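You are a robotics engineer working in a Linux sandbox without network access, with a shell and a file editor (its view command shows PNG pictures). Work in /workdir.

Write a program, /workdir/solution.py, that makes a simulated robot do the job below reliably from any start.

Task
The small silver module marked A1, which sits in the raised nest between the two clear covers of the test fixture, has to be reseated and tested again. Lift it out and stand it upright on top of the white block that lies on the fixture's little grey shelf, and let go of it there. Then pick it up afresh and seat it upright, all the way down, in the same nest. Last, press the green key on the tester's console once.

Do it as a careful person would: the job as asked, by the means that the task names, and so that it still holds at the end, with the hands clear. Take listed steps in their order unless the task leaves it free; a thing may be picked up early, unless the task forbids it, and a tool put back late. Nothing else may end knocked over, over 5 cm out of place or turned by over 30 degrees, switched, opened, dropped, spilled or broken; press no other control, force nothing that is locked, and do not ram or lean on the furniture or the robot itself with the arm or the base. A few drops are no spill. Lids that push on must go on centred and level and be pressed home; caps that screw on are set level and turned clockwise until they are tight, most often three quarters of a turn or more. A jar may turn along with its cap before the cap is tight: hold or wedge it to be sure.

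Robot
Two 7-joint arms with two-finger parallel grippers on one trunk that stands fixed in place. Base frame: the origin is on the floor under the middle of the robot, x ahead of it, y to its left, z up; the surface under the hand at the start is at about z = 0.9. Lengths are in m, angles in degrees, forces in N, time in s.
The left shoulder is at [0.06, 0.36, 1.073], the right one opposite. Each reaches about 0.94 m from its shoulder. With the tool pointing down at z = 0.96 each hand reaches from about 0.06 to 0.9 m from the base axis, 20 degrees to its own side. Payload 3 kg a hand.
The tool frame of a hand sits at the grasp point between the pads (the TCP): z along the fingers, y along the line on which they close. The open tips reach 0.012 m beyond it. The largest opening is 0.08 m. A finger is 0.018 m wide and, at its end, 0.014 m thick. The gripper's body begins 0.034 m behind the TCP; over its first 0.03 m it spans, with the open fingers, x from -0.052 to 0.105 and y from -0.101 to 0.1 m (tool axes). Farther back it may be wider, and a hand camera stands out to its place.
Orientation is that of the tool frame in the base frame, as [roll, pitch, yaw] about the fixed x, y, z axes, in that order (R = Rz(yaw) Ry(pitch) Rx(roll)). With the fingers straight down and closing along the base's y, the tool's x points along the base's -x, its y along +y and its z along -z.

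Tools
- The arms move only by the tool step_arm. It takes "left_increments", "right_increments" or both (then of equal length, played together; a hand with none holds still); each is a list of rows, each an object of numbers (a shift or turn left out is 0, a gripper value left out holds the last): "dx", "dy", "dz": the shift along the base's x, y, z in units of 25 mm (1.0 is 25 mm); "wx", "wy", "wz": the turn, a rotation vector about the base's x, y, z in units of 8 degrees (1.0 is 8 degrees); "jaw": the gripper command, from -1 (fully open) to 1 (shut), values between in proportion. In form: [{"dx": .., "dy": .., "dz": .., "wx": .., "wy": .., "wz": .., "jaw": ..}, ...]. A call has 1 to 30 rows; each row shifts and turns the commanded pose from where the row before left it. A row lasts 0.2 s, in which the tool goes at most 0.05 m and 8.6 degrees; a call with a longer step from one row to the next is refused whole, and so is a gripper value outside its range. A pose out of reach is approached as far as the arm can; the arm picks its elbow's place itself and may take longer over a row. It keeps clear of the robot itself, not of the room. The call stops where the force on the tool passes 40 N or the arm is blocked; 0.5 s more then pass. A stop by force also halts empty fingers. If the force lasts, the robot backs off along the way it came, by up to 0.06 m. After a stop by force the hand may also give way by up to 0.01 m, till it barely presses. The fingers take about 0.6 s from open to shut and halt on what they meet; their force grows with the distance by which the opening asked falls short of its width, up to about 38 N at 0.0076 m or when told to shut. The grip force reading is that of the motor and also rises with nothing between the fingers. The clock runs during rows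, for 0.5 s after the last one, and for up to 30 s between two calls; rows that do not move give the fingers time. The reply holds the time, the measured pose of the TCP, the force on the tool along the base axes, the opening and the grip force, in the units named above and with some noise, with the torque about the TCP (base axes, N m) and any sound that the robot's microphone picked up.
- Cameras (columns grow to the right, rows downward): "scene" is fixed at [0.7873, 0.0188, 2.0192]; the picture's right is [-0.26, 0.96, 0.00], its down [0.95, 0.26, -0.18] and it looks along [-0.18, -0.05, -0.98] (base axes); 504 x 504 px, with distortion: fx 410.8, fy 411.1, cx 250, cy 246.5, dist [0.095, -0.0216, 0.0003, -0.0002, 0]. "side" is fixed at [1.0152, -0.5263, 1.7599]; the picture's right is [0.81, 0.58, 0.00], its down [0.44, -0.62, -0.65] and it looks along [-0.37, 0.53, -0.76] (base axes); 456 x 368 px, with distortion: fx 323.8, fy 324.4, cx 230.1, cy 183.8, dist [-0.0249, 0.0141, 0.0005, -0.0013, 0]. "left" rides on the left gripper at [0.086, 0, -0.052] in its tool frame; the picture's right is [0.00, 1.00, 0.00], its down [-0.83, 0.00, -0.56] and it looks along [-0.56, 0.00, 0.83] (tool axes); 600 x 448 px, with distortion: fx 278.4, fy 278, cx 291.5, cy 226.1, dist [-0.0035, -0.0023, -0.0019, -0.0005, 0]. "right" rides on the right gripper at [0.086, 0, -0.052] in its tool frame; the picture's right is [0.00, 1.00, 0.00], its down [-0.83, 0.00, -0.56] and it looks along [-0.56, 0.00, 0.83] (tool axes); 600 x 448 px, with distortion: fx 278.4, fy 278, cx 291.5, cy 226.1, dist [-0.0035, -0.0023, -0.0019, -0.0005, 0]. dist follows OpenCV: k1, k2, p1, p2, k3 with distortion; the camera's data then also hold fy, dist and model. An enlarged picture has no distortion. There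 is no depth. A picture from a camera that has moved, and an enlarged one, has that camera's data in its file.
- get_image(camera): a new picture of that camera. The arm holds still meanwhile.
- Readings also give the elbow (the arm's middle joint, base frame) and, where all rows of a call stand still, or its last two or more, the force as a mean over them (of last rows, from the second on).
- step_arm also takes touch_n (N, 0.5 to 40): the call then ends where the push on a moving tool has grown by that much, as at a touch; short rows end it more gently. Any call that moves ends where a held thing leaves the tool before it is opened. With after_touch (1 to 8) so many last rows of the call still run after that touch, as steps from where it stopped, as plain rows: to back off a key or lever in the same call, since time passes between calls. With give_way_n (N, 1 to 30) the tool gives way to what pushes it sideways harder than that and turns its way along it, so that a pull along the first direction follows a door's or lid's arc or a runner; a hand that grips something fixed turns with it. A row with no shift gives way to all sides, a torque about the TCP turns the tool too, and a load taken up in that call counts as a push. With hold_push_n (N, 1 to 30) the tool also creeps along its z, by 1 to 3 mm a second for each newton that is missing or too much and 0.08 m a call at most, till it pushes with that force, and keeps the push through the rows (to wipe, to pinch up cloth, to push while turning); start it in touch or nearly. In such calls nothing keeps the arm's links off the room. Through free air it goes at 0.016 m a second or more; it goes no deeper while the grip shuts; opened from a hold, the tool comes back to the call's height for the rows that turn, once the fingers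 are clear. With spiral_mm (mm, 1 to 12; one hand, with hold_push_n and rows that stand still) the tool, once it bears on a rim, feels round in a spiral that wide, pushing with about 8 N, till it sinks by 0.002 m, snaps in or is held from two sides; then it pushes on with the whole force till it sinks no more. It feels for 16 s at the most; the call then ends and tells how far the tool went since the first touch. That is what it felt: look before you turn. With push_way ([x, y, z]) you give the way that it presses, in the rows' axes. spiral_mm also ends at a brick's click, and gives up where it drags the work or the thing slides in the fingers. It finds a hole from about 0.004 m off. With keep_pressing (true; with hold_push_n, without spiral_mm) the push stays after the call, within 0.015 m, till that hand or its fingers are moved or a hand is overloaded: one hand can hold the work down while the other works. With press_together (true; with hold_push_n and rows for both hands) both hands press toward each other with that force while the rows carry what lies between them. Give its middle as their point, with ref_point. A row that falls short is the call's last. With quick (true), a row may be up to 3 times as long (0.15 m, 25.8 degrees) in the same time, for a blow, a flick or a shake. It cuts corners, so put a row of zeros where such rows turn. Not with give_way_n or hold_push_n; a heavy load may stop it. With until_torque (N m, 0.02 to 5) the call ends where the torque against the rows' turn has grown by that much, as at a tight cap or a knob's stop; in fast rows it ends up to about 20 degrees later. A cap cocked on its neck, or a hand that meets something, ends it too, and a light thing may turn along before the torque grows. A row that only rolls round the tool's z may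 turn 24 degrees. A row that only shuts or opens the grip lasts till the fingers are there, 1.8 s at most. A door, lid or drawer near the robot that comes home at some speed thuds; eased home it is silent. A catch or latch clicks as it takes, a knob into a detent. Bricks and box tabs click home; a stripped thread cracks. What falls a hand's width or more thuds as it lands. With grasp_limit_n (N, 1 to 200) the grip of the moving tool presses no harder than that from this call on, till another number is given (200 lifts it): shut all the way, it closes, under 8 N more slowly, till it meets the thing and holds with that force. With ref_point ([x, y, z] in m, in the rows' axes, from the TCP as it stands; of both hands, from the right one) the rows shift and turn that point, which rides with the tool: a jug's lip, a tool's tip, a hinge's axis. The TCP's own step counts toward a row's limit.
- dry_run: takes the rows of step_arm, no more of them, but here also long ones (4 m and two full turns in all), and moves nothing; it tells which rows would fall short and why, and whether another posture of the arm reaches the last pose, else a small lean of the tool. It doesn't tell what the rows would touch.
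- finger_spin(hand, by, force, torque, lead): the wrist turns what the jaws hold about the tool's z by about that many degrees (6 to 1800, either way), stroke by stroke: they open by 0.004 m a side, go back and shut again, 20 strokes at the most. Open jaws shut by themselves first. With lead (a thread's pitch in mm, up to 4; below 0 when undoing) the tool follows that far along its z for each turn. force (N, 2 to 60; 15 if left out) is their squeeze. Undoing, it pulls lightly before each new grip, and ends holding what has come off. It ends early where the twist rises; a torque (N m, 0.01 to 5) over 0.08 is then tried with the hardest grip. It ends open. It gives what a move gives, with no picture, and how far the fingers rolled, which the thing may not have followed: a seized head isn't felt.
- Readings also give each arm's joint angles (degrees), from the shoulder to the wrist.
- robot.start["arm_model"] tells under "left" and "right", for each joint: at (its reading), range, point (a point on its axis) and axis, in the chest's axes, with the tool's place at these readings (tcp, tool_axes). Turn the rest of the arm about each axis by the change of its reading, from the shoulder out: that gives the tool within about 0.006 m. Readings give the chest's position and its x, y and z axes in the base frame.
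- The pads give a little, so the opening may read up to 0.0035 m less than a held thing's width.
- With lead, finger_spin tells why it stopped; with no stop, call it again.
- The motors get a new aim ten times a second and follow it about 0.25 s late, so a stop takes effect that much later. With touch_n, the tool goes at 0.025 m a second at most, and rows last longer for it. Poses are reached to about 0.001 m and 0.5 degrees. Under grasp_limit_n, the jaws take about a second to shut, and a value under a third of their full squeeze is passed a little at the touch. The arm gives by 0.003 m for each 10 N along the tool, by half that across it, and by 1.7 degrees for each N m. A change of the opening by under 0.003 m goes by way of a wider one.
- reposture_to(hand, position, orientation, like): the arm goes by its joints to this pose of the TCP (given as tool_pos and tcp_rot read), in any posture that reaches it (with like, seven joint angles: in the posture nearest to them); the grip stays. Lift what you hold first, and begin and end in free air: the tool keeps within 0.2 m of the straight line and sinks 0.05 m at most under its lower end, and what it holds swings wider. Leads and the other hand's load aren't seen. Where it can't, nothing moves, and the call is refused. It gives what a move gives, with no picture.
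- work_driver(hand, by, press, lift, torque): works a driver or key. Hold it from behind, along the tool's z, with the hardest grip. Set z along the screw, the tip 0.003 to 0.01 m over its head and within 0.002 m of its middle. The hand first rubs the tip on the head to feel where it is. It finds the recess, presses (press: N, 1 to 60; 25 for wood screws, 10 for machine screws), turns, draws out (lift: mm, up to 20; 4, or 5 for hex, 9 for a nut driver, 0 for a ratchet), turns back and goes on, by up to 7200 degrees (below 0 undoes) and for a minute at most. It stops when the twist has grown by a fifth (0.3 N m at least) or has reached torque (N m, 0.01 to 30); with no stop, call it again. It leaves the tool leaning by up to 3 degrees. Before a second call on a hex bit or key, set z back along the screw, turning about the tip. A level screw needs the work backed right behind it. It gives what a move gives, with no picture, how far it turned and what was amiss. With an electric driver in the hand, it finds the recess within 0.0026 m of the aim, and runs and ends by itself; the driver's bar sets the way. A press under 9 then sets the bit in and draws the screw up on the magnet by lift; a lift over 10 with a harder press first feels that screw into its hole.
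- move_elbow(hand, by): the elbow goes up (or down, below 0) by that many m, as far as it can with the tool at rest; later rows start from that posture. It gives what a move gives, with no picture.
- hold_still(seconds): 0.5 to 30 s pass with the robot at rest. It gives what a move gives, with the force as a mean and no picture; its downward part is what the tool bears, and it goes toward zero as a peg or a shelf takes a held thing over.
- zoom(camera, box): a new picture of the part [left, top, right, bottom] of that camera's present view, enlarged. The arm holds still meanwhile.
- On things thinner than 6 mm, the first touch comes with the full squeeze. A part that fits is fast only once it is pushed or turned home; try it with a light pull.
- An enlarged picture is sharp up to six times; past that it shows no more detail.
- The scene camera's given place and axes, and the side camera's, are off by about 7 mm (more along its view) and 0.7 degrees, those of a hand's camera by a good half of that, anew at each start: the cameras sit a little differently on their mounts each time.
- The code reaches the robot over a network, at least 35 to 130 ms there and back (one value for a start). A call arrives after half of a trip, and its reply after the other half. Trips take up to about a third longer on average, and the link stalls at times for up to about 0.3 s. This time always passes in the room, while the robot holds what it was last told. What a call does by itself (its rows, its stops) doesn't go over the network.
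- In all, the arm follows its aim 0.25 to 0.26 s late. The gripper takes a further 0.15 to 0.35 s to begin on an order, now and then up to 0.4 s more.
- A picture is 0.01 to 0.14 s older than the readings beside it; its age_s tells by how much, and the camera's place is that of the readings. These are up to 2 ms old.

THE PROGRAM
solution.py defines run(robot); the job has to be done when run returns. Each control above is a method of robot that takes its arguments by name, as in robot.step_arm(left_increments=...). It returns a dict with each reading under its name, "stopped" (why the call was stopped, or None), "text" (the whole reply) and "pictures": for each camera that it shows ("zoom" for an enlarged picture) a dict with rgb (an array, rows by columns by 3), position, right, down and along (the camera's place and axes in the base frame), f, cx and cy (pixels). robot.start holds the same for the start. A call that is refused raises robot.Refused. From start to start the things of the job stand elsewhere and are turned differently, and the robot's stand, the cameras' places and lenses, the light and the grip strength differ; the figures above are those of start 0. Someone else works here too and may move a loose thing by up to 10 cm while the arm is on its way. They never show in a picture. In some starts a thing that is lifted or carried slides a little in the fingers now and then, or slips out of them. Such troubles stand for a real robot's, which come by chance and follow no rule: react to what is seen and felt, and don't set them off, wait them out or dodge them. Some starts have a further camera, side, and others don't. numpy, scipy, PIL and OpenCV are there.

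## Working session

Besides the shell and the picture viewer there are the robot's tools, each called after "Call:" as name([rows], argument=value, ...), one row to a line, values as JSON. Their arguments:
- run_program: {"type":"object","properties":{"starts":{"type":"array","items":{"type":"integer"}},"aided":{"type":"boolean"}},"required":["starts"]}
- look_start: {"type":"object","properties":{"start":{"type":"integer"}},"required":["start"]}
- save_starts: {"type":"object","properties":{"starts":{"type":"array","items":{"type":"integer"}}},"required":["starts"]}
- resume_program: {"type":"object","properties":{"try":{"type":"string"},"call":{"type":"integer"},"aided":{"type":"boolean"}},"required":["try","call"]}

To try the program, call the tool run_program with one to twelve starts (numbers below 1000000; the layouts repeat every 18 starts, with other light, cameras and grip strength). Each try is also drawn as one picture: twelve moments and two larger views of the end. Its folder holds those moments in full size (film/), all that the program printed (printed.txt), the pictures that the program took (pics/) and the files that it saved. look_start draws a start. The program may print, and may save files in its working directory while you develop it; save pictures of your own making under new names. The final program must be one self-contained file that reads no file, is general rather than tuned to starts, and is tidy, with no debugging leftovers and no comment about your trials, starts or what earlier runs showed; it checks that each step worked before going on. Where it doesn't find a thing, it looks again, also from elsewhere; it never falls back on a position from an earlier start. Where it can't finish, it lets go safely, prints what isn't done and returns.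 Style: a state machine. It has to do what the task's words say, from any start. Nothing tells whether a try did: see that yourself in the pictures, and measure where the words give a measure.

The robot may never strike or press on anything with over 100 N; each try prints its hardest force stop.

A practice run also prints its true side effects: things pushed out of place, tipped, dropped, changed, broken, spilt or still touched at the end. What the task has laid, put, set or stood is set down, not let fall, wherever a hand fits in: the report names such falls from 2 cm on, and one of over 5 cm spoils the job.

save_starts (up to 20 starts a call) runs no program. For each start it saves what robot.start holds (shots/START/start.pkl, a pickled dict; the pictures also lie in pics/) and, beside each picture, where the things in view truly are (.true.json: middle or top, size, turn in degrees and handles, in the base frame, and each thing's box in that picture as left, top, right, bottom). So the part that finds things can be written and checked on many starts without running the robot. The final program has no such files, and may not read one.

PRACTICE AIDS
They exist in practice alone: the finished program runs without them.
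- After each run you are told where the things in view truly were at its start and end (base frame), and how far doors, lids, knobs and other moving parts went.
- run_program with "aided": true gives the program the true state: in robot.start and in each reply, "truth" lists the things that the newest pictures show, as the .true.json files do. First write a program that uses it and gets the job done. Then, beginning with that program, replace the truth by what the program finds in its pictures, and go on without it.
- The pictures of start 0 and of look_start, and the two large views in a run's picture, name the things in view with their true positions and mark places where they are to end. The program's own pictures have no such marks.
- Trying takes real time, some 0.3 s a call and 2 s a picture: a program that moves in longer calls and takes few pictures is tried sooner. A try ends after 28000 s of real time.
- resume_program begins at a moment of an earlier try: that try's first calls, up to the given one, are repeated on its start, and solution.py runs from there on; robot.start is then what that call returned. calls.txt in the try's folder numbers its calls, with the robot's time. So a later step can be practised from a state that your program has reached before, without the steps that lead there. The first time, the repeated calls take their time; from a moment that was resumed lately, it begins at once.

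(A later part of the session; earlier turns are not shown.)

```bash
cd /workdir && cat src/p3_vision.py
```

```text
# ---------------------------------------------------------------- seeing

class Camera:
    """A hand camera, with the correction for how it really sits on its mount."""

    def __init__(self):
        self.mount = np.eye(4)


class View:
    """One picture with its edges."""

    WAYS = 16

    def __init__(self, picture, camera, hiding=()):
        self.rgb, self.camera, self.hiding = picture['rgb'], camera, hiding
        axes = np.column_stack([picture['right'], picture['down'], picture['along']])
        self.given = frame(picture['position'], Rotation.from_matrix(axes).as_matrix())
        self.f, self.centre = picture['f'], np.array([picture['cx'], picture['cy']])
        self.size = np.array(self.rgb.shape[1::-1])
        self.grey = np.log(self.rgb.mean(2, dtype=np.float32) + 12)
        smooth = cv2.GaussianBlur(self.grey, (0, 0), 1.2)
        self.slope = np.dstack([cv2.Sobel(smooth, -1, 1, 0), cv2.Sobel(smooth, -1, 0, 1)]) / 8
        self.faint = max(2.5 * float(np.percentile(np.linalg.norm(self.slope, axis=2), 35)), 0.004)
        self._distances = None

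    @property
    def pose(self):
        return self.given @ self.camera.mount

    def pixels(self, local):
        return self.centre + self.f * local[..., :2] / np.maximum(local[..., 2:], 1e-3)

    def project(self, points):
        return self.pixels(place(np.linalg.inv(self.pose), points))

    def ray(self, pixels):
        flat = (np.asarray(pixels) - self.centre) / self.f
        return unit(np.concatenate([flat, np.ones_like(flat[..., :1])], -1) @ self.pose[:3, :3].T)

    def scale(self, point):
        """Pixels to the metre at a point."""
        return self.f / np.linalg.norm(point - self.pose[:3, 3])

    def holds(self, points):
        pixels = self.project(points)
        return ((pixels > 3) & (pixels < self.size - 4)).all(-1)

    def evidence(self, blur):
        """At half size, for each way that an edge may run: how near such an edge is, the more if it is strong."""
        if self._distances is None:
            slope = (self.slope * (100 / self.faint)).clip(-30000, 30000).astype(np.int16)
            way = np.arctan2(self.slope[..., 0], -self.slope[..., 1])
            runs = [np.cos(way - 2 * np.pi * k / self.WAYS) > 0.94 for k in range(self.WAYS)]
            edges = [cv2.Canny(slope[..., 0].copy(), slope[..., 1].copy(), low, 1.6 * low, L2gradient=True) > 0
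                     for low in (100, 350)]
            self._distances = np.array([[cv2.distanceTransform(np.uint8(~(edge & run)), cv2.DIST_L2, 3)[::2, ::2]
                                         for run in runs] for edge in edges]).clip(0, 1e4)
        signed = (1 / (1 + (self._distances / np.float32(max(blur, 1.5))) ** 2)).mean(0)
        either = np.maximum(signed, np.roll(signed, self.WAYS // 2, 0))
        return np.array([either - either.mean(0), signed - signed.mean(0)])

    def outline(self, shape, poses, chosen):
        """Pixels of the chosen points of a shape, and the way that its edges run there."""
        relative = np.linalg.inv(self.pose) @ poses
        pixels = self.pixels(place(relative, shape.points[chosen]))
        ahead = self.pixels(place(relative, shape.points[chosen] + 0.2 * MM * shape.tangents[chosen]))
        return pixels, ahead - pixels

    def match(self, shape, pose, chosen, reach):
        """For each chosen point: its normal, the nearest fitting edge along it, and how clear that edge is."""
        pixels, runs = self.outline(shape, pose, chosen)
        normals = unit(runs[:, ::-1] * [1, -1])
        offsets = np.arange(-int(reach) - 1, int(reach) + 2)
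        line = (pixels[:, None] + offsets[:, None] * normals[:, None]).astype(np.float32)
        slope = cv2.remap(self.slope, line[..., 0], line[..., 1], cv2.INTER_LINEAR)
        rise = (slope * normals[:, None]).sum(2)
        rise = np.where(shape.signed[chosen, None], rise, np.abs(rise))
        before, middle, after = rise[:, :-2], rise[:, 1:-1], rise[:, 2:]
        peak = (middle > before) & (middle >= after) & (middle > 0.9 * np.linalg.norm(slope[:, 1:-1], axis=2))
        clear = np.where(peak, middle ** 2 / (middle ** 2 + self.faint ** 2), 0)
        best = (clear * np.abs(middle) ** 0.3 / (1 + (2 * offsets[1:-1] / reach) ** 2)).argmax(1)
        before, middle, after, clear = (a[np.arange(len(best)), best] for a in (before, middle, after, clear))
        fine = 0.5 * (before - after) / np.minimum(before - 2 * middle + after, -1e-9)
        return normals, pixels + normals * (offsets[best + 1] + fine.clip(-1, 1))[:, None], clear


def spread(shift, tilt, yaw, rise=None):
    """How far a pose may be off in its own axes, from mm and degrees."""
    return np.array([shift * MM, shift * MM, (shift if rise is None else rise) * MM, *np.radians([tilt, tilt, yaw])])


def about(shape, steps):
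    """Nudges that turn a shape about its middle."""
    return frame(shape.middle) @ nudges(steps) @ frame(-shape.middle)


def fit(shape, views, pose, slack, reach):
    """Pull a shape on to the edges within `reach` (m). Returns its pose and the share of its edges that were found."""
    probes, moved = about(shape, np.vstack([np.zeros(6), np.eye(6) * 1e-5])), np.zeros(6)
    for shrink in (1, 0.7, 0.5, 0.35, 0.25, 0.2, 0.2):
        rows, misses, weights, found = [], [], [], []
        for view in views:
            chosen = shape.visible(pose, view)
            if len(chosen) < 20:
                continue
            width = max(reach * shrink * view.scale(pose[:3, 3]), 2.5)
            normals, targets, clear = view.match(shape, pose, chosen, width)
            across = ((view.project(place(pose @ probes, shape.points[chosen])) - targets) * normals).sum(2)
            rows.append((across[1:] - across[0]).T / 1e-5 * slack)
            misses.append(across[0])
            weights.append(clear / (1 + (3 * across[0] / width) ** 2) / width ** 2)
            found.append(clear)
        if not rows:
            return pose, 0.0
        rows, misses, weights = np.vstack(rows), np.concatenate(misses), np.concatenate(weights)
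        step = -np.linalg.solve((rows.T * weights) @ rows + np.eye(6), (rows.T * weights) @ misses + moved)
        moved += step
        pose = pose @ about(shape, step * slack)[0]
    return pose, float(np.concatenate(found).mean())


def calibrate(shape, views, poses):
    """Correct the camera's mount so that the poses of a level thing found in single views become one; returns it."""
    camera, matches = views[0].camera, []
    for view, pose in zip(views, poses):
        chosen = shape.visible(pose, view)
        normals, targets, clear = view.match(shape, pose, chosen, 3)
        weights = clear / (0.05 * MM * view.scale(pose[:3, 3]) * np.sqrt(len(chosen)))
        matches.append((view, shape.points[chosen], normals * weights[:, None], targets))
    slack = np.concatenate([spread(20, 0.2, 5), spread(2.5, 0.35, 0.35, 6)])

    def misses(guess):
        nudge, camera.mount = nudges((guess * slack).reshape(2, 6))
        pose = levelled(poses[-1]) @ nudge
        return np.concatenate([guess] + [((view.project(place(pose, points)) - targets) * normals).sum(1)
                                         for view, points, normals, targets in matches])

    nudge, camera.mount = nudges((least_squares(misses, np.zeros(12)).x * slack).reshape(2, 6))
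    return levelled(poses[-1]) @ nudge


def search(shape, views, guesses, slack, grain, tries=8000):
    """Find a shape within `slack` of any of the guesses, down to `grain` (m). Returns as fit does."""
    random, spot = np.random.default_rng(0), guesses[0][:3, 3]
    shown = [[random.permutation(shape.visible(guess, view))[:200] for view in views] for guess in guesses]
    stiffness = []  # how far the edges move in the pictures (m at the thing) for a step of one slack
    for guess, points in zip(guesses, shown):
        probes = guess @ about(shape, np.vstack([np.zeros(6), np.diag(slack) / 100]))
        pixels = np.hstack([view.outline(shape, probes, chosen)[0].reshape(7, -1) / view.scale(spot)
                            for view, chosen in zip(views, points)])
        moves = (pixels[1:] - pixels[0]) * 100
        stiffness.append(2 * moves @ moves.T / max(moves.shape[1], 1))
    blur = grain
    while np.prod(np.maximum(np.linalg.eigvalsh(stiffness[0]) / blur ** 2, 1)) > tries ** 2 / 16:
        blur *= 1.1

    def best_of(k, steps, count):
        poses, total = guesses[k] @ about(shape, steps * slack), np.zeros(len(steps))
        for view, chosen, evidence in zip(views, shown[k], maps):
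            pixels, runs = view.outline(shape, poses, chosen)
            column, row = np.moveaxis((pixels.clip(0, view.size - 2) / 2 + 0.5).astype(int), -1, 0)
            way = np.rint(np.arctan2(runs[..., 1], runs[..., 0]) / (2 * np.pi) * View.WAYS).astype(int) % View.WAYS
            inside = ((pixels > 0) & (pixels < view.size)).all(-1)
            total += (evidence[shape.signed[chosen].astype(int), way, row, column] * inside).sum(1)
        return [(total[i] / max(sum(map(len, shown[k])), 50), k, steps[i]) for i in np.argsort(-total)[:count]]

    maps = [view.evidence(blur * view.scale(spot)) for view in views]
    climbers = [entry for k in range(len(guesses)) for _ in range(tries // 2000)
                for entry in best_of(k, random.uniform(-1, 1, (2000, 6)), 40)]
    for round_ in range(6 + int(np.log(blur / grain) / np.log(1.3))):
        climbers.sort(key=lambda entry: -entry[0])
        del climbers[max(6, int(100 * 0.7 ** round_)):]
        maps = [view.evidence(blur * view.scale(spot)) for view in views]
        for i, (_, k, step) in enumerate(climbers):
            strides = random.multivariate_normal(np.zeros(6), np.linalg.inv(stiffness[k] / blur ** 2 + 4 * np.eye(6)), 80)
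            strides *= np.linspace(0, 1, 80)[:, None] ** 0.5
            climbers[i], = best_of(k, (step + strides).clip(-1, 1), 1)
        blur = max(blur / 1.3, grain)
    return max((fit(shape, views, guesses[k] @ about(shape, step * slack)[0], slack, 2 * grain)
                for _, k, step in climbers), key=lambda result: result[1])


def read_letters(view, scale):
    """Each "A1" in a view, as the affine map from the letters' own mm to pixels; `scale` is roughly in px/m."""
    to_canvas = np.array([[4, 0, 21], [0, -4, 13], [0, 0, 1.0]])
    drawn = [cv2.fillPoly(np.zeros((216, 344), np.float32), [np.int32(np.rint(np.array(o) * [32, -32] + [171.5, 107.5]))
                                                             for o in outlines], 1) for outlines in (LETTERS[:2], LETTERS)]
    drawn = [cv2.resize(canvas, (43, 27), interpolation=cv2.INTER_AREA) for canvas in drawn]
    template = -cv2.GaussianBlur(drawn[1], (0, 0), 0.8)
    spots = np.mgrid[:27, :43][::-1].reshape(2, -1).T
    turns = [turn(Z, degrees)[:2, :2] for degrees in range(0, 360, 8)]
    trials = []  # canvas to a blob's own axes, with the blob as the A alone or as both letters
    for canvas in drawn:
        middle = np.average(spots, 0, canvas.ravel())
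        whiten = np.linalg.inv(np.linalg.cholesky(np.cov(spots.T, aweights=canvas.ravel())))
        trials += [turned @ np.column_stack([whiten, -whiten @ middle]) for turned in turns]
    trials = np.array(trials)
    sparse = trials @ np.column_stack([spots, np.ones(len(spots))])[::3].T
    wanted = unit(template.ravel()[::3] - template.ravel()[::3].mean())

    grey, side = cv2.GaussianBlur(view.grey, (0, 0), 0.7), int(1.6 * MM * scale) * 2 + 1
    disc = cv2.getStructuringElement(cv2.MORPH_ELLIPSE, (side, side))
    depth = cv2.morphologyEx(grey, cv2.MORPH_BLACKHAT, disc)
    _, blobs, boxes, _ = cv2.connectedComponentsWithStats(np.uint8(depth > np.maximum(cv2.dilate(depth, disc) / 2, 0.1)))
    found = []
    for index, (left, top, width, height, area) in enumerate(boxes):
        if not max(20, 2 * (MM * scale) ** 2) < area < 80 * (MM * scale) ** 2:
            continue
        pixels = np.argwhere(blobs[top:top + height, left:left + width] == index)[:, ::-1] + [left, top]
        middle, root = pixels.mean(0), np.linalg.cholesky(np.cov(pixels.T) + 0.1 * np.eye(2))
        if np.linalg.cond(root) > 5:
            continue
        where = (root @ sparse + middle[:, None]).astype(np.float32)
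        patches = cv2.remap(grey, where[:, 0], where[:, 1], cv2.INTER_LINEAR, borderMode=cv2.BORDER_REPLICATE)
        likeness = unit(patches - patches.mean(1, keepdims=True)) @ wanted
        if likeness.max() < 0.5:
            continue
        warp = np.float32(root @ trials[likeness.argmax()] + np.column_stack([np.zeros((2, 2)), middle]))
        try:
            likeness, warp = cv2.findTransformECC(template, grey, warp, cv2.MOTION_AFFINE, (3, 40, 1e-4), None, 1)
        except cv2.error:
            continue
        if likeness > 0.85 and np.linalg.det(warp[:, :2]) > 0:
            found.append((likeness, warp @ to_canvas))
    return [warp for _, warp in sorted(found, key=lambda entry: -entry[0])]


def poses_from_letters(view, warp):
    """The module's poses that would show these letters: two for each of its labels."""
    corners = np.array([[-4, -2], [4, -2], [4, 2], [-4, 2.0]])
    flat = (corners @ warp[:, :2].T + warp[:, 2] - view.centre) / view.f
    poses = []
    for middle, right, up, scale, _ in LABELS:
        label = frame(np.array(middle) * MM, np.column_stack([right, up, np.cross(right, up)]))
        points = np.column_stack([corners * scale * MM, np.zeros(4)])
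        _, turns, shifts, _ = cv2.solvePnPGeneric(points, flat, np.eye(3), None, flags=cv2.SOLVEPNP_IPPE)
        poses += [view.pose @ nudges(np.vstack([shift, turned]).ravel())[0] @ np.linalg.inv(label)
                  for turned, shift in zip(turns, shifts)]
    return poses


def find_module(view, spot, guess=None):
    """The module's pose in a view that looks at `spot`, from its letters or from a close guess; else None."""
    def fitted(poses, reach):
        results = [fit(MODULE, [view], pose, spread(8, 15, 15), reach) for pose in poses]
        return sorted(((pose, share, (share - 0.4) * len(MODULE.visible(pose, view))) for pose, share in results),
                      key=lambda result: -result[2])

    trials = [pose for warp in read_letters(view, view.scale(spot))[:2] for pose in poses_from_letters(view, warp)]
    rough = fitted(trials + ([] if guess is None else [guess]), 2 * MM)
    for pose, share, support in fitted([pose for pose, _, _ in rough[:3]], 1.5 * MM)[:1]:
        if share > 0.65 and support > 100:
            return pose
    return None


def coloured_discs(view, hues):
    """Middle (px) and diameter (px) of each roundish patch with a hue in the given range (degrees)."""
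    grey_world = view.rgb / np.float32(view.rgb.mean((0, 1)) / view.rgb.mean()) ** 0.5 / 255
    hue, saturation, _ = cv2.split(cv2.cvtColor(cv2.GaussianBlur(grey_world, (0, 0), 0.8), cv2.COLOR_RGB2HSV))
    mask = np.uint8((hue > hues[0]) & (hue < hues[1]) & (saturation > 0.27))
    discs = []
    for contour in cv2.findContours(mask, cv2.RETR_EXTERNAL, cv2.CHAIN_APPROX_NONE)[0]:
        moments, (_, radius) = cv2.moments(contour), cv2.minEnclosingCircle(contour)
        if moments['m00'] > max(8, 0.45 * np.pi * radius ** 2):
            middle = np.array([moments['m10'], moments['m01']]) / moments['m00']
            discs.append((middle, 2 * np.sqrt(moments['m00'] / np.pi) + 1))
    return discs


def find_key(view, height):
    """The green key, taken to be at about this height: a green disc of a key's size beside a blue one; else None."""
    def keys(hues):
        eye, spots = view.pose[:3, 3], []
        for middle, diameter in coloured_discs(view, hues):
            ray = view.ray(middle)
            spot = eye + ray * (height - eye[2]) / min(ray[2], -0.05)
            if 0.6 < diameter / view.scale(spot) / KEY_WIDTH < 1.6:
                spots.append(spot)
        return spots

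    pairs = [(abs(np.linalg.norm(green - blue) / KEY_PITCH - 1), green)
             for green in keys((90, 175)) for blue in keys((195, 250))]
    off, green = min(pairs, key=lambda pair: pair[0], default=(1, None))
    return green if off < 0.25 else None


def crossing(eyes, spots):
    """The point nearest to the lines of sight from the eyes through the spots."""
    across = [np.eye(3) - np.outer(ray, ray) for ray in unit(np.array(spots) - eyes)]
    return np.linalg.solve(sum(across), sum(matrix @ eye for matrix, eye in zip(across, eyes)))
```

```bash
cd /workdir && cat src/p4_motion.py
```

```text
# ---------------------------------------------------------------- moving

DOWN = np.diag([-1.0, 1.0, -1.0])  # the tool's axes with the fingers straight down
OPEN = 0.08


class Halted(Exception):
    """A move ended short of its goal."""


class Dropped(Exception):
    """The module has left the fingers."""


def tool_axes(lean_x, lean_y, yaw):
    """The fingers turned by `yaw` about the vertical, then leaned about the base's x and y (degrees)."""
    return turn([lean_x, lean_y, 0], 1) @ turn(Z, yaw) @ DOWN


def yaw_of(tool):
    """The yaw of tool_axes, in the range that the wrist can turn through."""
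    return (heading(tool[..., :3, :3] @ DOWN) + 120) % 360 - 120


def bearing(tool):
    """The inverse of tool_axes."""
    lean = unit(np.cross(-Z, tool[:3, 2])) * angle(-Z, tool[:3, 2])
    return np.array([lean[0], lean[1], yaw_of(tool)])


def between(start, goal, stride, swing):
    """Poses on the way from start to goal, at most `stride` (m) and `swing` (degrees) apart."""
    a, b = bearing(start), bearing(goal)
    shift = goal[:3, 3] - start[:3, 3]
    count = int(np.ceil(max(np.linalg.norm(shift) / stride, np.linalg.norm(b - a) / swing, 0.5)))
    return [frame(start[:3, 3] + share * shift, tool_axes(*a + share * (b - a)))
            for share in np.arange(1, count + 1) / count]


def backed(pose, distance):
    return pose @ frame(-distance * Z)


def raised(pose, height):
    """The pose at that height, unless it is higher."""
    return shifted(pose, max(height - pose[2, 3], 0) * Z)


def eased(pose):
    """The pose with the fingers leaning a little forward, which is easy on the wrist."""
    return frame(pose[:3, 3], tool_axes(0, -17, yaw_of(pose)))


class Arm:
    """One arm with its hand and camera."""

    def __init__(self, robot, side):
        self.robot, self.side, self.reply, self.camera = robot, side, robot.start, Camera()
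        self.holding = False
        self.lens = View(robot.start['pictures'][side], self.camera)
        self.eye = np.linalg.inv(self.pose) @ self.lens.given

    def read(self, name):
        return self.reply[f'{self.side}_{name}']

    @property
    def pose(self):
        return frame(self.read('tool_pos'), Rotation.from_euler('xyz', self.read('tcp_rot'), degrees=True).as_matrix())

    def rows(self, path, stride, swing):
        poses = [self.pose]
        for goal in path:
            poses += between(poses[-1], goal, stride, swing)
        steps = [np.concatenate([(b - a)[:3, 3] / 0.025,
                                 Rotation.from_matrix(b[:3, :3] @ a[:3, :3].T).as_rotvec(degrees=True) / 8])
                 for a, b in zip(poses, poses[1:])]
        return [dict(zip(('dx', 'dy', 'dz', 'wx', 'wy', 'wz'), map(float, step))) for step in steps]

    def reaches(self, path):
        try:
            reply = self.robot.dry_run(**{f'{self.side}_increments': self.rows(path, 1.0, 40)})
        except self.robot.Refused:
            return False
        return 'would fall short' not in reply['text']

    def step(self, rows, **options):
        """Play rows; returns why they were stopped, or None."""
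        for first in range(0, len(rows), 30):
            self.reply = self.robot.step_arm(**{f'{self.side}_increments': rows[first:first + 30]}, **options)
            if self.holding and (self.read('opening') < 0.012 or 'left the tool' in str(self.reply['stopped'])):
                self.holding = False
                raise Dropped
            if self.reply['stopped']:
                break
        return self.reply['stopped']

    def move(self, *path, stride=0.04):
        """Go through the poses, with a second try at the last one."""
        for poses in (path, path[-1:]):
            stopped = self.step(self.rows(poses, stride, 7) + [{}] * 2)
            if stopped:
                raise Halted(stopped)
            if np.linalg.norm((self.pose - path[-1])[:3, 3]) < 0.008:
                return
        raise Halted('the arm fell short')

    def settle(self, goal):
        """Go to a pose nearby as exactly as the joints allow."""
        self.move(goal, stride=0.01)
        for _ in range(3):
            off = (goal - self.pose)[:3, 3]
            if np.abs(off[:2]).max() < 0.4 * MM:
                break
            self.move(shifted(goal, -0.2 * off))

    def feel(self, shift, force):
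        """Go by a shift slowly; returns whether the hand met something on the way."""
        return bool(self.step(self.rows([shifted(self.pose, shift)], 0.002, 7), touch_n=force))

    def regain_posture(self):
        """Go back to the pose and the posture of the start, by the joints."""
        position, orientation, like = (self.robot.start[f'{self.side}_{name}']
                                       for name in ('tool_pos', 'tcp_rot', 'joint angles'))
        self.reply = self.robot.reposture_to(hand=self.side, position=position, orientation=orientation, like=like)

    def set_jaws(self, opening):
        self.step([{'jaw': float(1 - 2 * min(opening, OPEN) / OPEN)}] + [{}] * 4)

    def picture(self, middle, width, hiding=()):
        """A view of the part of the camera's picture that is `width` px wide about `middle`."""
        half = self.lens.size / 2 * np.clip(width / self.lens.size[0], 1 / 6, 1)
        middle = np.clip(middle, half, self.lens.size - half)
        reply = self.robot.zoom(camera=self.side, box=[int(round(v)) for v in (*middle - half, *middle + half)])
        fingers = [solid.at(self.pose) for solid in hand_solids(self.read('opening'))[:4]]
        return View(reply['pictures']['zoom'], self.camera, fingers + list(hiding))

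    def before_camera(self, spot):
        return place(np.linalg.inv(self.pose @ self.eye @ self.camera.mount), spot)

    def sees(self, spot):
        return (np.abs(self.lens.pixels(self.before_camera(spot)) / self.lens.size - 0.5) < 0.55).all()

    def look(self, spot, width, hiding=()):
        """A view that is `width` m wide about a spot."""
        local = self.before_camera(spot)
        return self.picture(self.lens.pixels(local), width * self.lens.f / max(local[2], 0.02), hiding)

    def vantage(self, spot, distance, yaw, slant=0, lean=0):
        """The pose from which the camera looks at a spot, `slant` more obliquely than usual and leaning forward."""
        axes = turn(Y, -lean) @ turn(Z, yaw) @ tool_axes(0, -slant, 0)
        return frame(spot - axes @ place(self.eye, distance * Z), axes)


def hand_corners(opening, held=None):
    """The corners of a hand's solids in tool axes, with those of the module if it is held in that pose."""
    return _hand_corners(round(opening, 3)) if held is None else np.concatenate(
        [_hand_corners(round(opening, 3)), [place(held, MODULE_BOX.corners)]])


@functools.lru_cache(None)
def _hand_corners(opening):
    return np.array([solid.corners for solid in hand_solids(opening)])


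class Room:
    """What the right hand has to keep clear of."""

    def __init__(self, fixture, block=None, module=None):
        self.solids = [solid.at(fixture) for solid in OBSTACLES]
        self.ways = [*fixture[:3, :3].T]
        for solid, pose in ((BLOCK_BOX, block), (MODULE_BOX, module)):
            if pose is not None:
                self.solids.append(solid.at(pose))
                self.ways += [*pose[:3, :2].T]
        self.corners = np.array([solid.corners for solid in self.solids])

    def near(self, spot):
        return [solid for solid in self.solids if solid.gap(spot) < 0.06]

    def clearance(self, corners, start, goal):
        """The least gap, or less, that convex bodies keep on a short straight way between two poses."""
        swept = np.concatenate([place(start, corners), place(goal, corners)], 1)
        ways = np.array([*self.ways, *start[:3, :3].T, unit((goal - start)[:3, 3])])
        first, second = np.triu_indices(len(ways), 1)
        axes = np.cross(ways[first], ways[second])
        axes = unit(axes[np.linalg.norm(axes, axis=1) > 0.05]).T
        moving, fixed = swept @ axes, self.corners @ axes
        gaps = np.maximum(moving.min(1)[:, None] - fixed.max(1), fixed.min(1) - moving.max(1)[:, None])
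        return gaps.max(2).min()

    def is_free(self, corners, path, margin):
        poses = path[:1]
        for goal in path[1:]:
            poses += between(poses[-1], goal, 1.0, 15)
        return all(self.clearance(corners, a, b) > margin for a, b in zip(poses, poses[1:]))

    def route(self, corners, start, goal, margin, via=()):
        """A way from start to goal that goes up, across and down, no higher than it must; else None."""
        heights = min(start[2, 3], goal[2, 3]) + np.arange(0, 0.3, 0.005)
        for middle, height in itertools.product((via, (eased(start), eased(goal))), heights):
            path = [raised(pose, height) for pose in (start, *middle, goal)]
            if self.is_free(corners, path, margin):
                return path + [goal]
        return None


# ---------------------------------------------------------------- planning

Grip = collections.namedtuple('Grip', 'cost held width skew')  # held: the module's pose in tool axes
Move = collections.namedtuple('Move', 'cost pick opening escape grip target')
APPROACH = 0.05


def grips():
    """Ways to take the module across each pair of its faces. The first is the one that seats it."""
    found = []
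    for closing, across, middle, width in ((Y, X, (-4, 0, 13.5), 25), (X, Y, (0.3, 0, 10), 40), (Z, X, (0, 0, 13.3), 27)):
        for swing, flip, depth, aside in itertools.product(range(17, 377, 15), (-1, 1), (8, 3, 13), (0, -9, 9)):
            approach = turn(closing, -swing) @ np.cross(closing, across) * (1 if closing is Y else -1)
            axes = np.column_stack([np.cross(flip * closing, approach), flip * closing, approach])
            tool = frame((middle - depth * approach + aside * axes[:, 0]) * MM, axes)
            held = np.linalg.inv(tool)
            screw = place(held, SCREW * MM) / MM
            swivels = closing is Y and abs(screw[0]) < 12 and screw[2] < 15  # the pads would bear on the screws
            cost = (0.6 if found else 0) + abs(depth - 8) / 20 + abs(aside) / 15 + (closing is not Y) / 5 + swivels
            found.append(Grip(cost, held, width * MM, np.eye(4)))
    skews = [(frame(rotation=turn(Z, twist) @ turn(X, roll)), abs(twist) / 25 + abs(roll) / 12)
             for twist in (0, -20, 20) for roll in (0, -12, 12)]
    return [grip._replace(cost=grip.cost + cost, skew=skew) for skew, cost in skews for grip in found]


GRIPS = grips()


def lean_cost(tool):
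    lean = angle(tool[..., :3, 2], -Z)
    return np.where(lean > 65, np.inf, (lean / 60) ** 2)


def can_seat(held):
    """Whether the camera faces the back and the top of a module that is held by its sides."""
    return held[1, 1] < -0.95 and 5 < angle(held[:3, 2], -Z) < 40 and held[2, 0] > 0


def block_targets(fixture, block):
    """Poses for the module on the block, each with a cost for the moves that are still needed from there."""
    targets = []
    rests = [(np.eye(3), 3, X), (turn(X, 90), 5.2, X), (turn(X, -90), 5.2, X), (turn(Y, -90), 5.6, Y),
             (turn(Y, 90), 6.2, Y), (turn(X, 180), 7.8, X)]
    for (rest, cost, next_closing), yaw in itertools.product(rests, range(-150, 181, 30)):
        axes = turn(Z, heading(fixture) + yaw) @ rest
        corners = MODULE_BOX.corners @ axes.T
        foot = np.array([*corners.mean(0)[:2], corners[:, 2].min()])
        targets.append((cost + angle(axes @ next_closing, fixture[:3, 0]) / 90, frame(block[:3, 3] - foot, axes)))
    return targets


def fits_target(room, held, width, target):
    """Whether the hand can bring the module down to a target, open there and draw back."""
    tool = target @ np.linalg.inv(held)
    return (room.clearance(hand_corners(width), tool, shifted(tool, APPROACH * Z)) > 0.5 * MM
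            and room.clearance(hand_corners(width + 0.016), tool, backed(tool, APPROACH)) > 0.5 * MM)


def level_shifts(*lengths):
    return [turn(Z, yaw) @ X * length for length in lengths for yaw in range(0, 360, 45)]


def with_load(opening, tool, module):
    """The corners of a hand's solids and of the module's core, raised clear of what it rests on."""
    core = place(module, 0.75 * MODULE_BOX.corners + 0.25 * MODULE.middle) + 0.006 * Z
    return np.concatenate([hand_corners(opening), [place(np.linalg.inv(tool), core)]])


def way_in_and_out(room, module, pick, grip):
    """The opening with which the hand gets to a pick, and the shift that frees the module for lifting; else None."""
    spares = (0.02, 0.012) if np.allclose(grip.skew, np.eye(4)) else (0.03, 0.022)
    opening = next((grip.width + spare for spare in spares
                    if room.clearance(hand_corners(grip.width + spare), pick, backed(pick, APPROACH)) > 1.5 * MM), None)
    if opening is None or room.clearance(np.hstack([hand_corners(opening), hand_corners(grip.width)]), pick, pick) < MM:
        return None
    load = with_load(grip.width, pick, module)
    for escape in [np.zeros(3)] + level_shifts(0.015, 0.035):
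        freed = shifted(pick, escape)
        if room.is_free(load, [pick, freed, shifted(freed, 0.1 * Z)], 0.5 * MM):
            return opening, escape
    return None


def slides(room, module, spot):
    """Ways to slide the module toward a spot under the shut fingers: the tool's pose on it, and the shift."""
    corners = place(module, MODULE_BOX.corners)
    top = np.array([*corners.mean(0)[:2], corners[:, 2].max()])
    shifts = sorted(level_shifts(0.04), key=lambda shift: np.linalg.norm(top + shift - spot))[:4]
    leans = [(0, 0), (0, -25), (0, 25), (-25, 0), (25, 0), (0, 45), (45, 0)]
    for aside, lean, yaw in itertools.product([np.zeros(3)] + level_shifts(0.007, 0.014), leans, (180, 90, 0)):
        touch = backed(frame(top + aside, tool_axes(*lean, yaw)), 0.012)
        if room.is_free(hand_corners(0), [backed(touch, APPROACH), touch], 1.5 * MM):
            for shift in shifts:
                there = shifted(touch, shift)
                if room.is_free(with_load(0, touch, module), [touch, there], 0.5 * MM):
                    yield touch, shift


def moves(room, module, targets, seat=None):
    """The moves that take the module to one of the targets, or to the seat, the best first."""
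    target_costs, targets = zip(*targets + ([] if seat is None else [(0, seat)]))
    tools = np.linalg.inv([grip.held for grip in GRIPS])
    picks = module @ tools @ [grip.skew for grip in GRIPS]
    usable = np.flatnonzero(np.isfinite(lean_cost(picks)))
    options, picks, puts = [GRIPS[i] for i in usable], picks[usable], np.array(targets) @ tools[usable, None]
    costs = ((lean_cost(picks) + [grip.cost for grip in options])[:, None] + target_costs + lean_cost(puts)
             + np.abs(yaw_of(puts) - yaw_of(picks)[:, None]) / 360)
    if seat is not None:
        costs[[not can_seat(grip.held) for grip in options], -1] = np.inf
    access = functools.lru_cache(None)(lambda i: way_in_and_out(room, module, picks[i], options[i]))
    for i, k in zip(*np.unravel_index(np.argsort(costs, axis=None)[:np.isfinite(costs).sum()], costs.shape)):
        if access(i) and fits_target(room, options[i].held, options[i].width, targets[k]):
            yield Move(costs[i, k], picks[i], *access(i), options[i], targets[k])
```

```bash
cd /workdir && cat src/p5_job.py
```

```text
# ---------------------------------------------------------------- the job

State = enum.Enum('State', 'FIND_FIXTURE FIND_NEST FIND_BLOCK PLAN PICK CARRY STAND SEAT LET_GO INSPECT SEARCH '
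                           'SLIDE FIND_KEY PRESS_KEY GIVE_UP WITHDRAW END')
VISITS = 14  # how often one state may be entered before the job is given up
WORK_AREA = np.array([0.8, -0.25, 0.95])  # the middle of what is searched for the fixture
OPEN_PLATE = np.array([-0.17, -0.01, 0])  # a spot of the fixture with room round it for the hand
OUTSKIRTS = [(-0.28, 0.34, 0), (-0.38, 0.1, 0), (-0.3, -0.16, 0)]  # where else a fallen module is looked for
HOVER = 0.036  # how high over its target the module is checked; the nest's pins end below that
LEFT_LOOKOUTS = [(0.55, 0.36, 1.25), (0.62, 0.25, 1.2), (0.6, 0.52, 1.2), (0.4, 0.36, 1.2)]
SLANTS = [(0, 17), (0, 30), (0, 0), (-15, 30), (-15, 10)]  # (slant, lean) to try for a close look
SURVEY = [(0, 0.19, SLANTS), (90, 0.16, [(20, 17), (15, 30)]), (90, 0.16, [(-25, 17), (-25, 30)]),
          (180, 0.16, [(0, 48), (0, 35)]), (180, 0.145, SLANTS), (135, 0.16, SLANTS), (45, 0.16, SLANTS)]


def middle_of(module):
    return place(module, MODULE.middle)


def differs(a, b, distance, degrees):
    """Whether two poses of the module are farther apart than that."""
    turned = np.degrees(Rotation.from_matrix(a[:3, :3].T @ b[:3, :3]).magnitude())
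    return turned > degrees or np.linalg.norm(middle_of(a) - middle_of(b)) > distance


class Job:
    """The state machine: each state is the method of its name, which returns the next state."""

    def __init__(self, robot):
        self.robot, self.right, self.left = robot, Arm(robot, 'right'), Arm(robot, 'left')
        self.home = self.right.pose
        self.fixture = self.block = self.key = None  # the fixture's pose is also that of the seated module
        self.module, self.trail = None, []           # where the module lies, and where it has been since its last pick
        self.move = self.held = self.target = None   # the move under way
        self.failed_picks = []
        self.searched = self.block_rechecked = False
        self.stood = self.seated = self.pressed = False

    def run(self):
        state, visits = State.FIND_FIXTURE, collections.Counter()
        while state is not State.END:
            visits[state] += 1
            if visits[state] > VISITS:
                state = State.GIVE_UP
            try:
                state = getattr(self, state.name.lower())()
            except Dropped:
                print('The module slipped out of the fingers.')
                self.trail.append(self.right.pose[:3, 3])
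                state = State.WITHDRAW if state is State.GIVE_UP else State.SEARCH
            except (Halted, self.robot.Refused) as reason:
                print(f'{state.name} was cut short: {reason}')
                state = self.after_halt(state)
        steps = {'standing the module on the block': self.stood, 'seating the module': self.seated,
                 'pressing the green key': self.pressed}
        undone = [name for name, done in steps.items() if not done]
        print('Not done: ' + ', '.join(undone) + '.' if undone else 'The module is reseated and the green key pressed.')

    def after_halt(self, state):
        try:
            self.rise(self.left if state in (State.FIND_KEY, State.PRESS_KEY) else self.right)
        except Dropped:
            state = State.WITHDRAW if state is State.WITHDRAW else State.CARRY
        if state is State.WITHDRAW:
            return State.END
        if state is State.GIVE_UP or self.pressed:
            return State.WITHDRAW
        if self.right.holding:
            return State.FIND_BLOCK
        if state is State.PICK:
            self.failed_picks.append(self.move.pick)
        if state in (State.PICK, State.CARRY, State.STAND, State.SEAT, State.LET_GO, State.SLIDE):
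            return State.SEARCH
        return State.FIND_KEY if state is State.PRESS_KEY else state

    # -- getting about and looking

    def hand(self):
        return hand_corners(self.right.read('opening'), self.held if self.right.holding else None)

    def way_to(self, goal, margin):
        """A free way for the right hand, or None."""
        room, start = Room(self.fixture, self.block, self.module), self.right.pose
        if room.is_free(self.hand(), [start, goal], margin):
            return [goal]
        return room.route(self.hand(), start, goal, margin) or room.route(self.hand(), start, goal, margin / 5)

    def go_to(self, goal, margin):
        way = self.way_to(goal, margin)
        if way is None:
            raise Halted('there is no free way')
        self.right.move(*way)

    def rise(self, arm):
        """Lift a hand clear, as far as it goes, and bring the right wrist to an easy bend."""
        with contextlib.suppress(Halted, self.robot.Refused):
            arm.move(shifted(arm.pose, 0.03 * Z), stride=0.015)
        if arm is self.right and self.fixture is not None:
            with contextlib.suppress(Halted, self.robot.Refused):
                self.go_to(eased(raised(arm.pose, self.fixture[2, 3] + 0.1)), 0.01)

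    def unwind(self):
        """Undo a twist of the right shoulder before its joints come near their stops."""
        if not self.right.holding and np.abs(self.right.read('joint angles')[0:3:2]).max() > 95:
            self.clear_right_hand()
            with contextlib.suppress(self.robot.Refused):
                self.right.regain_posture()

    def face(self, spot, distance, yaw, slants=SLANTS, margin=0.02):
        """Bring the right camera to look at a spot from one side; returns whether it could."""
        self.unwind()
        room = Room(self.fixture, self.block, self.module)
        for slant, lean in slants:
            goal = self.right.vantage(spot, distance, heading(self.fixture) + yaw, slant, lean)
            way = room.clearance(self.hand(), goal, goal) > margin and self.way_to(goal, margin)
            if way and self.right.reaches(way):
                self.right.move(*way)
                return True
        return False

    def look_for_module(self, guess, width=0.08):
        """A close view of where the module should be, and its pose in that view or None."""
        spot = middle_of(guess)
        view = self.right.look(spot, width, Room(self.fixture, self.block).near(spot))
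        return view, find_module(view, spot, guess)

    def look_over_shelf(self):
        module = self.right.pose @ self.held if self.right.holding else self.module
        return self.right.look(place(self.fixture, SHELF_MIDDLE), 0.3, [] if module is None else [MODULE_BOX.at(module)])

    def can_put(self, target):
        """Whether the arm can bring the module to a target with the grip that it has."""
        tool, width = target @ np.linalg.inv(self.held), self.right.read('opening')
        return (fits_target(Room(self.fixture, self.block), self.held, width, target)
                and self.right.reaches([shifted(tool, HOVER * Z), tool]))

    def aim_at_block(self):
        """Choose how to put the module on the block with the grip that the hand has."""
        costs = [(cost + lean_cost(target @ np.linalg.inv(self.held)), target)
                 for cost, target in block_targets(self.fixture, self.block)]
        for cost, target in sorted(costs, key=lambda entry: entry[0]):
            if np.isfinite(cost) and self.can_put(target):
                self.target = target
                return State.CARRY
        print('The module cannot be put on the block with this grip.')
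        return State.GIVE_UP

    def measure_held(self):
        """Measure how the module sits in the fingers; returns whether it could be seen."""
        guess = self.right.pose @ self.held
        view, seen = self.look_for_module(guess, 0.07)
        if seen is None:
            seen, share = search(MODULE, [view], [guess], spread(6, 12, 12), 0.5 * MM)
            if share < 0.65:
                self.right.step([{}])
                return False
        self.held = np.linalg.inv(self.right.pose) @ seen
        return True

    # -- the states

    def find_fixture(self):
        self.left.move(frame(LEFT_LOOKOUTS[0], DOWN))
        guesses = [frame(WORK_AREA, turn(Z, yaw)) for yaw in (0, -20, 20)]
        for shift in ((0, 0, 0), (0.05, -0.1, 0), (0.05, 0.08, 0), (-0.08, 0, 0.05)):
            if any(shift):
                self.right.move(shifted(self.home, shift))
            view = self.right.picture(self.right.lens.centre, np.inf)
            fixture, share = search(FIXTURE, [view], guesses, spread(200, 0.3, 10, 10), 2 * MM, 16000)
            if share > 0.55:
                self.fixture = levelled(fixture)
                return State.FIND_NEST
        print('The test fixture is not to be seen.')
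        return State.GIVE_UP

    def find_nest(self):
        """Measure the seated module from several sides, which also shows how the camera sits on its mount."""
        views, poses = [], []
        for yaw, distance, slants in SURVEY:
            guess = poses[-1] if poses else self.fixture
            if len(poses) < 5 and self.face(middle_of(guess), distance, yaw, slants, 0.012):
                view, seen = self.look_for_module(guess, 0.085 if poses else 0.12)
                if seen is not None and not differs(seen, self.fixture, 0.04, 15):
                    views.append(view)
                    poses.append(seen)
        if len(poses) < 3:
            print('Module A1 is not to be seen in its nest.')
            return State.GIVE_UP
        self.fixture = self.module = levelled(calibrate(MODULE, views, poses))
        return State.FIND_BLOCK

    def find_block(self):
        """Look for the block on the shelf, and else on the plate round it."""
        if self.right.holding:
            self.measure_held()
        for (height, reach), yaw in itertools.product(((SHELF_TOP, 55), (PLATE_TOP, 130)), (180, 135, 90, 0)):
            if self.face(place(self.fixture, SHELF_MIDDLE), 0.22, yaw):
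                view, top = self.look_over_shelf(), (*SHELF_MIDDLE[:2], (height + BLOCK_HEIGHT) * MM)
                guesses = [self.fixture @ frame(top, turn(Z, degrees)) for degrees in range(0, 180, 30)]
                block, share = search(BLOCK, [view], guesses, spread(reach, 0.5, 16, 1.5), 0.7 * MM)
                unmoved = self.block is not None and np.linalg.norm((block - self.block)[:3, 3]) < 0.003
                if share > (0.65 if unmoved else 0.82) and len(BLOCK.visible(block, view)) > 120:
                    self.block, self.block_rechecked = levelled(block), self.right.holding and unmoved
                    return self.aim_at_block() if self.right.holding else State.PLAN
        print('The white block is not to be seen.')
        return State.GIVE_UP

    def plan(self):
        """Choose the best move that the arm can make from where the module lies."""
        self.unwind()
        targets = block_targets(self.fixture, self.block)
        if self.stood or angle(self.module[:3, 2], Z) > 20:
            targets = [(cost, target) for cost, target in targets if differs(target, self.module, 0.03, 20)]
        out_of_reach = []
        for move in moves(Room(self.fixture, self.block), self.module, targets, self.fixture if self.stood else None):
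            put = move.target @ np.linalg.inv(move.grip.held)
            if (any(not differs(move.pick, pick, 0.004, 8) for pick in self.failed_picks)
                    or any(not differs(tool, far, 0.025, 8) for tool in (move.pick, put) for far in out_of_reach)):
                continue
            way = self.way_to(backed(move.pick, APPROACH), 0.004)
            there = way and way + [move.pick, shifted(move.pick, 0.06 * Z)]
            if there and self.right.reaches(there + [shifted(put, 0.06 * Z), put]):
                self.move = move
                return State.PICK
            out_of_reach.append(put if there and self.right.reaches(there) else move.pick)
        print('The fingers cannot get round the module where it lies.')
        return State.SLIDE if self.module[2, 3] < self.fixture[2, 3] - 0.01 else State.GIVE_UP

    def pick(self):
        move, arm = self.move, self.right
        self.trail = [middle_of(self.module)]
        self.go_to(backed(move.pick, APPROACH), 0.004)
        arm.set_jaws(move.opening)
        _, seen = self.look_for_module(self.module)
        if seen is None and not self.searched:
            return State.SEARCH
        if seen is not None and differs(seen, self.module, 0.004, 8):
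            self.module = seen
            return State.PLAN
        pick = move.pick if seen is None else shifted(move.pick, middle_of(seen) - middle_of(self.module))
        arm.settle(backed(pick, APPROACH * 0.6))
        if not arm.feel((pick - backed(pick, APPROACH * 0.6))[:3, 3], 6):
            arm.set_jaws(0)
            if -0.005 < arm.read('opening') - move.grip.width < 0.009:
                arm.holding, self.module, self.held, self.target = True, None, move.grip.held, move.target
                freed = shifted(arm.pose, move.escape + np.linalg.norm(move.escape) / 10 * Z)
                arm.move(*[freed] * any(move.escape), shifted(freed, 0.02 * Z), stride=0.01)
                return State.CARRY
            arm.set_jaws(move.opening)
        print('The fingers did not get the module.')
        self.failed_picks.append(move.pick)
        arm.move(backed(arm.pose, APPROACH), stride=0.01)
        return State.SEARCH

    def carry(self):
        arm = self.right
        goal = shifted(self.target, HOVER * Z) @ np.linalg.inv(self.held)
        ends = place(np.linalg.inv(self.fixture), [arm.pose[:3, 3], goal[:3, 3]])
        via = []
        if ends[:, 0].max() > -0.1 and ends[:, 0].min() < -0.1 and ends[:, 1].max() > 0.04:
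            via = [frame(place(self.fixture, OPEN_PLATE), tool_axes(*(bearing(arm.pose) + bearing(goal)) / 2))]
        way = Room(self.fixture, self.block).route(self.hand(), arm.pose, goal, 0.008, via)
        if way is None:
            raise Halted('there is no free way')
        self.trail += [pose[:3, 3] for a, b in zip(way, way[1:]) for pose in between(a, b, 0.03, 90)]
        arm.move(*way, stride=0.025)
        return State.SEAT if self.target is self.fixture else State.STAND

    def stand(self):
        """Set the module down on the block, unless the block is seen to have gone from its place."""
        arm = self.right
        self.measure_held()
        view = self.look_over_shelf()
        _, share = fit(BLOCK, [view], self.block, spread(3, 0.5, 3, 1.5), 3 * MM)
        if share < 0.78 and len(BLOCK.visible(self.block, view)) > 120 and not self.block_rechecked:
            print('The white block does not show where it was.')
            return State.FIND_BLOCK
        if not self.can_put(self.target):
            return self.aim_at_block()
        tool = self.target @ np.linalg.inv(self.held)
        arm.move(shifted(tool, HOVER * 0.7 * Z), shifted(tool, 0.012 * Z), stride=0.015)
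        if arm.feel(-0.02 * Z, 4) and abs(arm.pose[2, 3] - tool[2, 3]) < 0.007:
            return State.LET_GO
        print('The module did not come to rest on the block.')
        arm.move(shifted(tool, HOVER * Z), stride=0.015)
        return State.FIND_BLOCK

    def seat(self):
        """Lower the module into the nest, first a little clear of its high front wall."""
        arm = self.right
        if not (self.measure_held() and can_seat(self.held) and self.can_put(self.fixture)):
            print('The module has to be gripped anew before it can be seated.')
            return self.aim_at_block()
        tool = self.fixture @ np.linalg.inv(self.held)
        arm.settle(shifted(tool, 0.031 * Z + 0.4 * MM * self.fixture[:3, 0]))
        if not arm.feel(-0.024 * Z, 4):
            arm.settle(shifted(tool, 0.007 * Z))
            arm.feel(-0.012 * Z, 6)
        if arm.pose[2, 3] - tool[2, 3] > 0.002:
            arm.step([{}] * 5, hold_push_n=10, spiral_mm=3, push_way=[0, 0, -1])
        if arm.pose[2, 3] - tool[2, 3] < 0.002:
            return State.LET_GO
        print('The module did not go down into the nest.')
        arm.move(shifted(arm.pose, 0.01 * Z), shifted(tool, HOVER * Z), stride=0.01)
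        return State.SEAT

    def let_go(self):
        arm = self.right
        self.module, arm.holding, self.block_rechecked = arm.pose @ self.held, False, False
        arm.set_jaws(arm.read('opening') + 0.018)
        arm.move(backed(arm.pose, APPROACH + 0.01), stride=0.015)
        return State.INSPECT

    def inspect(self):
        """See how the module was left."""
        _, seen = self.look_for_module(self.module)
        if seen is None:
            self.trail = [middle_of(self.module)]
            return State.SEARCH
        self.module, self.searched, self.failed_picks = seen, False, []
        upright, on_block = angle(seen[:3, 2], Z) < 5, place(np.linalg.inv(self.block), seen[:3, 3])
        if self.target is self.fixture:
            self.seated = abs((seen - self.fixture)[2, 3]) < 1.5 * MM and not differs(seen, self.fixture, 0.003, 3.5)
        elif upright and (np.abs(on_block) < [0.03, 0.016, 0.005]).all():
            self.stood = True
        if upright:
            self.module = levelled(seen)
        return State.FIND_KEY if self.seated else State.PLAN

    def search(self):
        """Look for the module's letters along its trail and then farther out, from one side after another."""
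        arm, self.module = self.right, None
        self.rise(arm)
        arm.set_jaws(OPEN)
        grid = place(self.fixture, list(itertools.product(np.arange(-5, 2) * 0.09, np.arange(-3, 6) * 0.09, [-0.015])))
        away = np.linalg.norm((grid[:, None] - self.trail)[..., :2], axis=2).min(1)
        areas = [(grid[np.argsort(away)[:max((away < reach).sum(), 4)]], slant)
                 for reach, slant in ((0.1, 0), (0.22, 0), (0.15, 25))]
        areas += [(grid[np.linalg.norm(grid - place(self.fixture, spot), axis=1) < 0.17], 0) for spot in OUTSKIRTS]
        for (spots, slant), yaw in itertools.product(areas, (180, 90, 0, -90)):
            if not self.face(spots.mean(0), 0.28, yaw, [(slant, 17), (slant, 30), (slant - 15, 40)], 0.04):
                continue
            for spot in filter(arm.sees, spots):
                view = arm.look(spot, 0.15)
                for warp in read_letters(view, view.scale(spot))[:1]:
                    middle = view.pose[:3, 3] + view.ray(warp[:, 2]) * view.f / view.scale(spot)
                    if self.confirm(arm.look(middle, 0.11), middle):
                        return State.FIND_BLOCK
        print('The module is not to be found.')
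        return State.GIVE_UP

    def confirm(self, view, spot):
        """Measure a module that shows in a view more closely and from other sides; returns whether it is one."""
        view.hiding += Room(self.fixture, self.block).near(spot)
        seen, views, back = find_module(view, spot), [], self.right.pose
        if seen is None:
            return False
        self.module = seen
        for yaw in sorted((180, 90, 0, -90), key=lambda yaw: abs(yaw - yaw_of(back))):
            if len(views) < 2 and self.face(middle_of(self.module), 0.17, yaw):
                view, seen = self.look_for_module(self.module, 0.09)
                if seen is not None:
                    views.append(view)
                    self.module, _ = fit(MODULE, views, seen, spread(5, 10, 10), 1.5 * MM)
        if not views:
            self.module = None
            self.go_to(back, 0.02)
        self.searched = bool(views)
        return self.searched

    def slide(self):
        """Slide the module toward the open part of the plate, under the tips of the shut fingers."""
        arm, self.trail = self.right, [middle_of(self.module)]
        arm.set_jaws(0)
        for touch, shift in slides(Room(self.fixture, self.block), self.module, place(self.fixture, OPEN_PLATE)):
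            way = self.way_to(backed(touch, APPROACH), 0.004)
            if way and arm.reaches(way + [touch, shifted(touch, shift)]):
                arm.move(*way, backed(touch, 0.02))
                if arm.feel(0.025 * touch[:3, 2], 3):
                    arm.step(arm.rows([shifted(arm.pose, shift)], 0.003, 7), hold_push_n=5, push_way=[0, 0, -1])
                arm.move(backed(arm.pose, APPROACH), stride=0.015)
                self.failed_picks = []
                return State.SEARCH
        print('The module is out of the hand\'s reach.')
        return State.GIVE_UP

    def find_key(self):
        self.clear_right_hand()
        arm = self.left
        arm.set_jaws(0)
        for lookout in LEFT_LOOKOUTS:
            arm.move(frame(lookout, DOWN))
            key = find_key(arm.picture(arm.lens.centre, np.inf), self.fixture[2, 3] + KEY_HEIGHT)
            eyes, spots = [], []
            for yaw in () if key is None else (-70, 110):  # opposite sides, so that the mount's error cancels
                arm.move(arm.vantage(key, 0.21, yaw, lean=15))
                view = arm.look(key, 0.18)
                eyes.append(view.pose[:3, 3])
                spots.append(find_key(view, key[2]))
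            if spots and all(spot is not None for spot in spots):
                self.key = crossing(eyes, spots)
                if np.linalg.norm(self.key - key) < 0.04:
                    return State.PRESS_KEY
        print('The green key is not to be seen.')
        return State.GIVE_UP

    def press_key(self):
        arm = self.left
        above = frame(self.key + 0.042 * Z, tool_axes(0, -10, 0))
        arm.move(shifted(above, 0.07 * Z), above)
        for _ in range(3):  # one press, held on until the key is down
            arm.step([{}] * 14, hold_push_n=7, push_way=[0, 0, -1])
            self.pressed = self.pressed or 'click' in arm.reply['text']
            if arm.read('force')[2] > 4.5:
                break
        arm.move(shifted(above, 0.07 * Z))
        if not self.pressed:
            print('The green key gave no click.')
        return State.WITHDRAW

    def give_up(self):
        """Set down what is held, and open the hand."""
        arm = self.right
        if arm.holding:
            arm.feel(-0.15 * Z, 4)
            arm.holding = False
            arm.set_jaws(arm.read('opening') + 0.018)
            arm.move(backed(arm.pose, APPROACH), stride=0.015)
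        return State.WITHDRAW

    def withdraw(self):
        self.clear_right_hand()
        self.left.move(raised(self.left.pose, 1.15), frame(LEFT_LOOKOUTS[0], DOWN))
        return State.END

    def clear_right_hand(self):
        if differs(self.right.pose, self.home, 0.01, 5):
            self.right.move(*(self.fixture is not None and self.way_to(self.home, 0.01) or [self.home]))


def run(robot):
    Job(robot).run()
```

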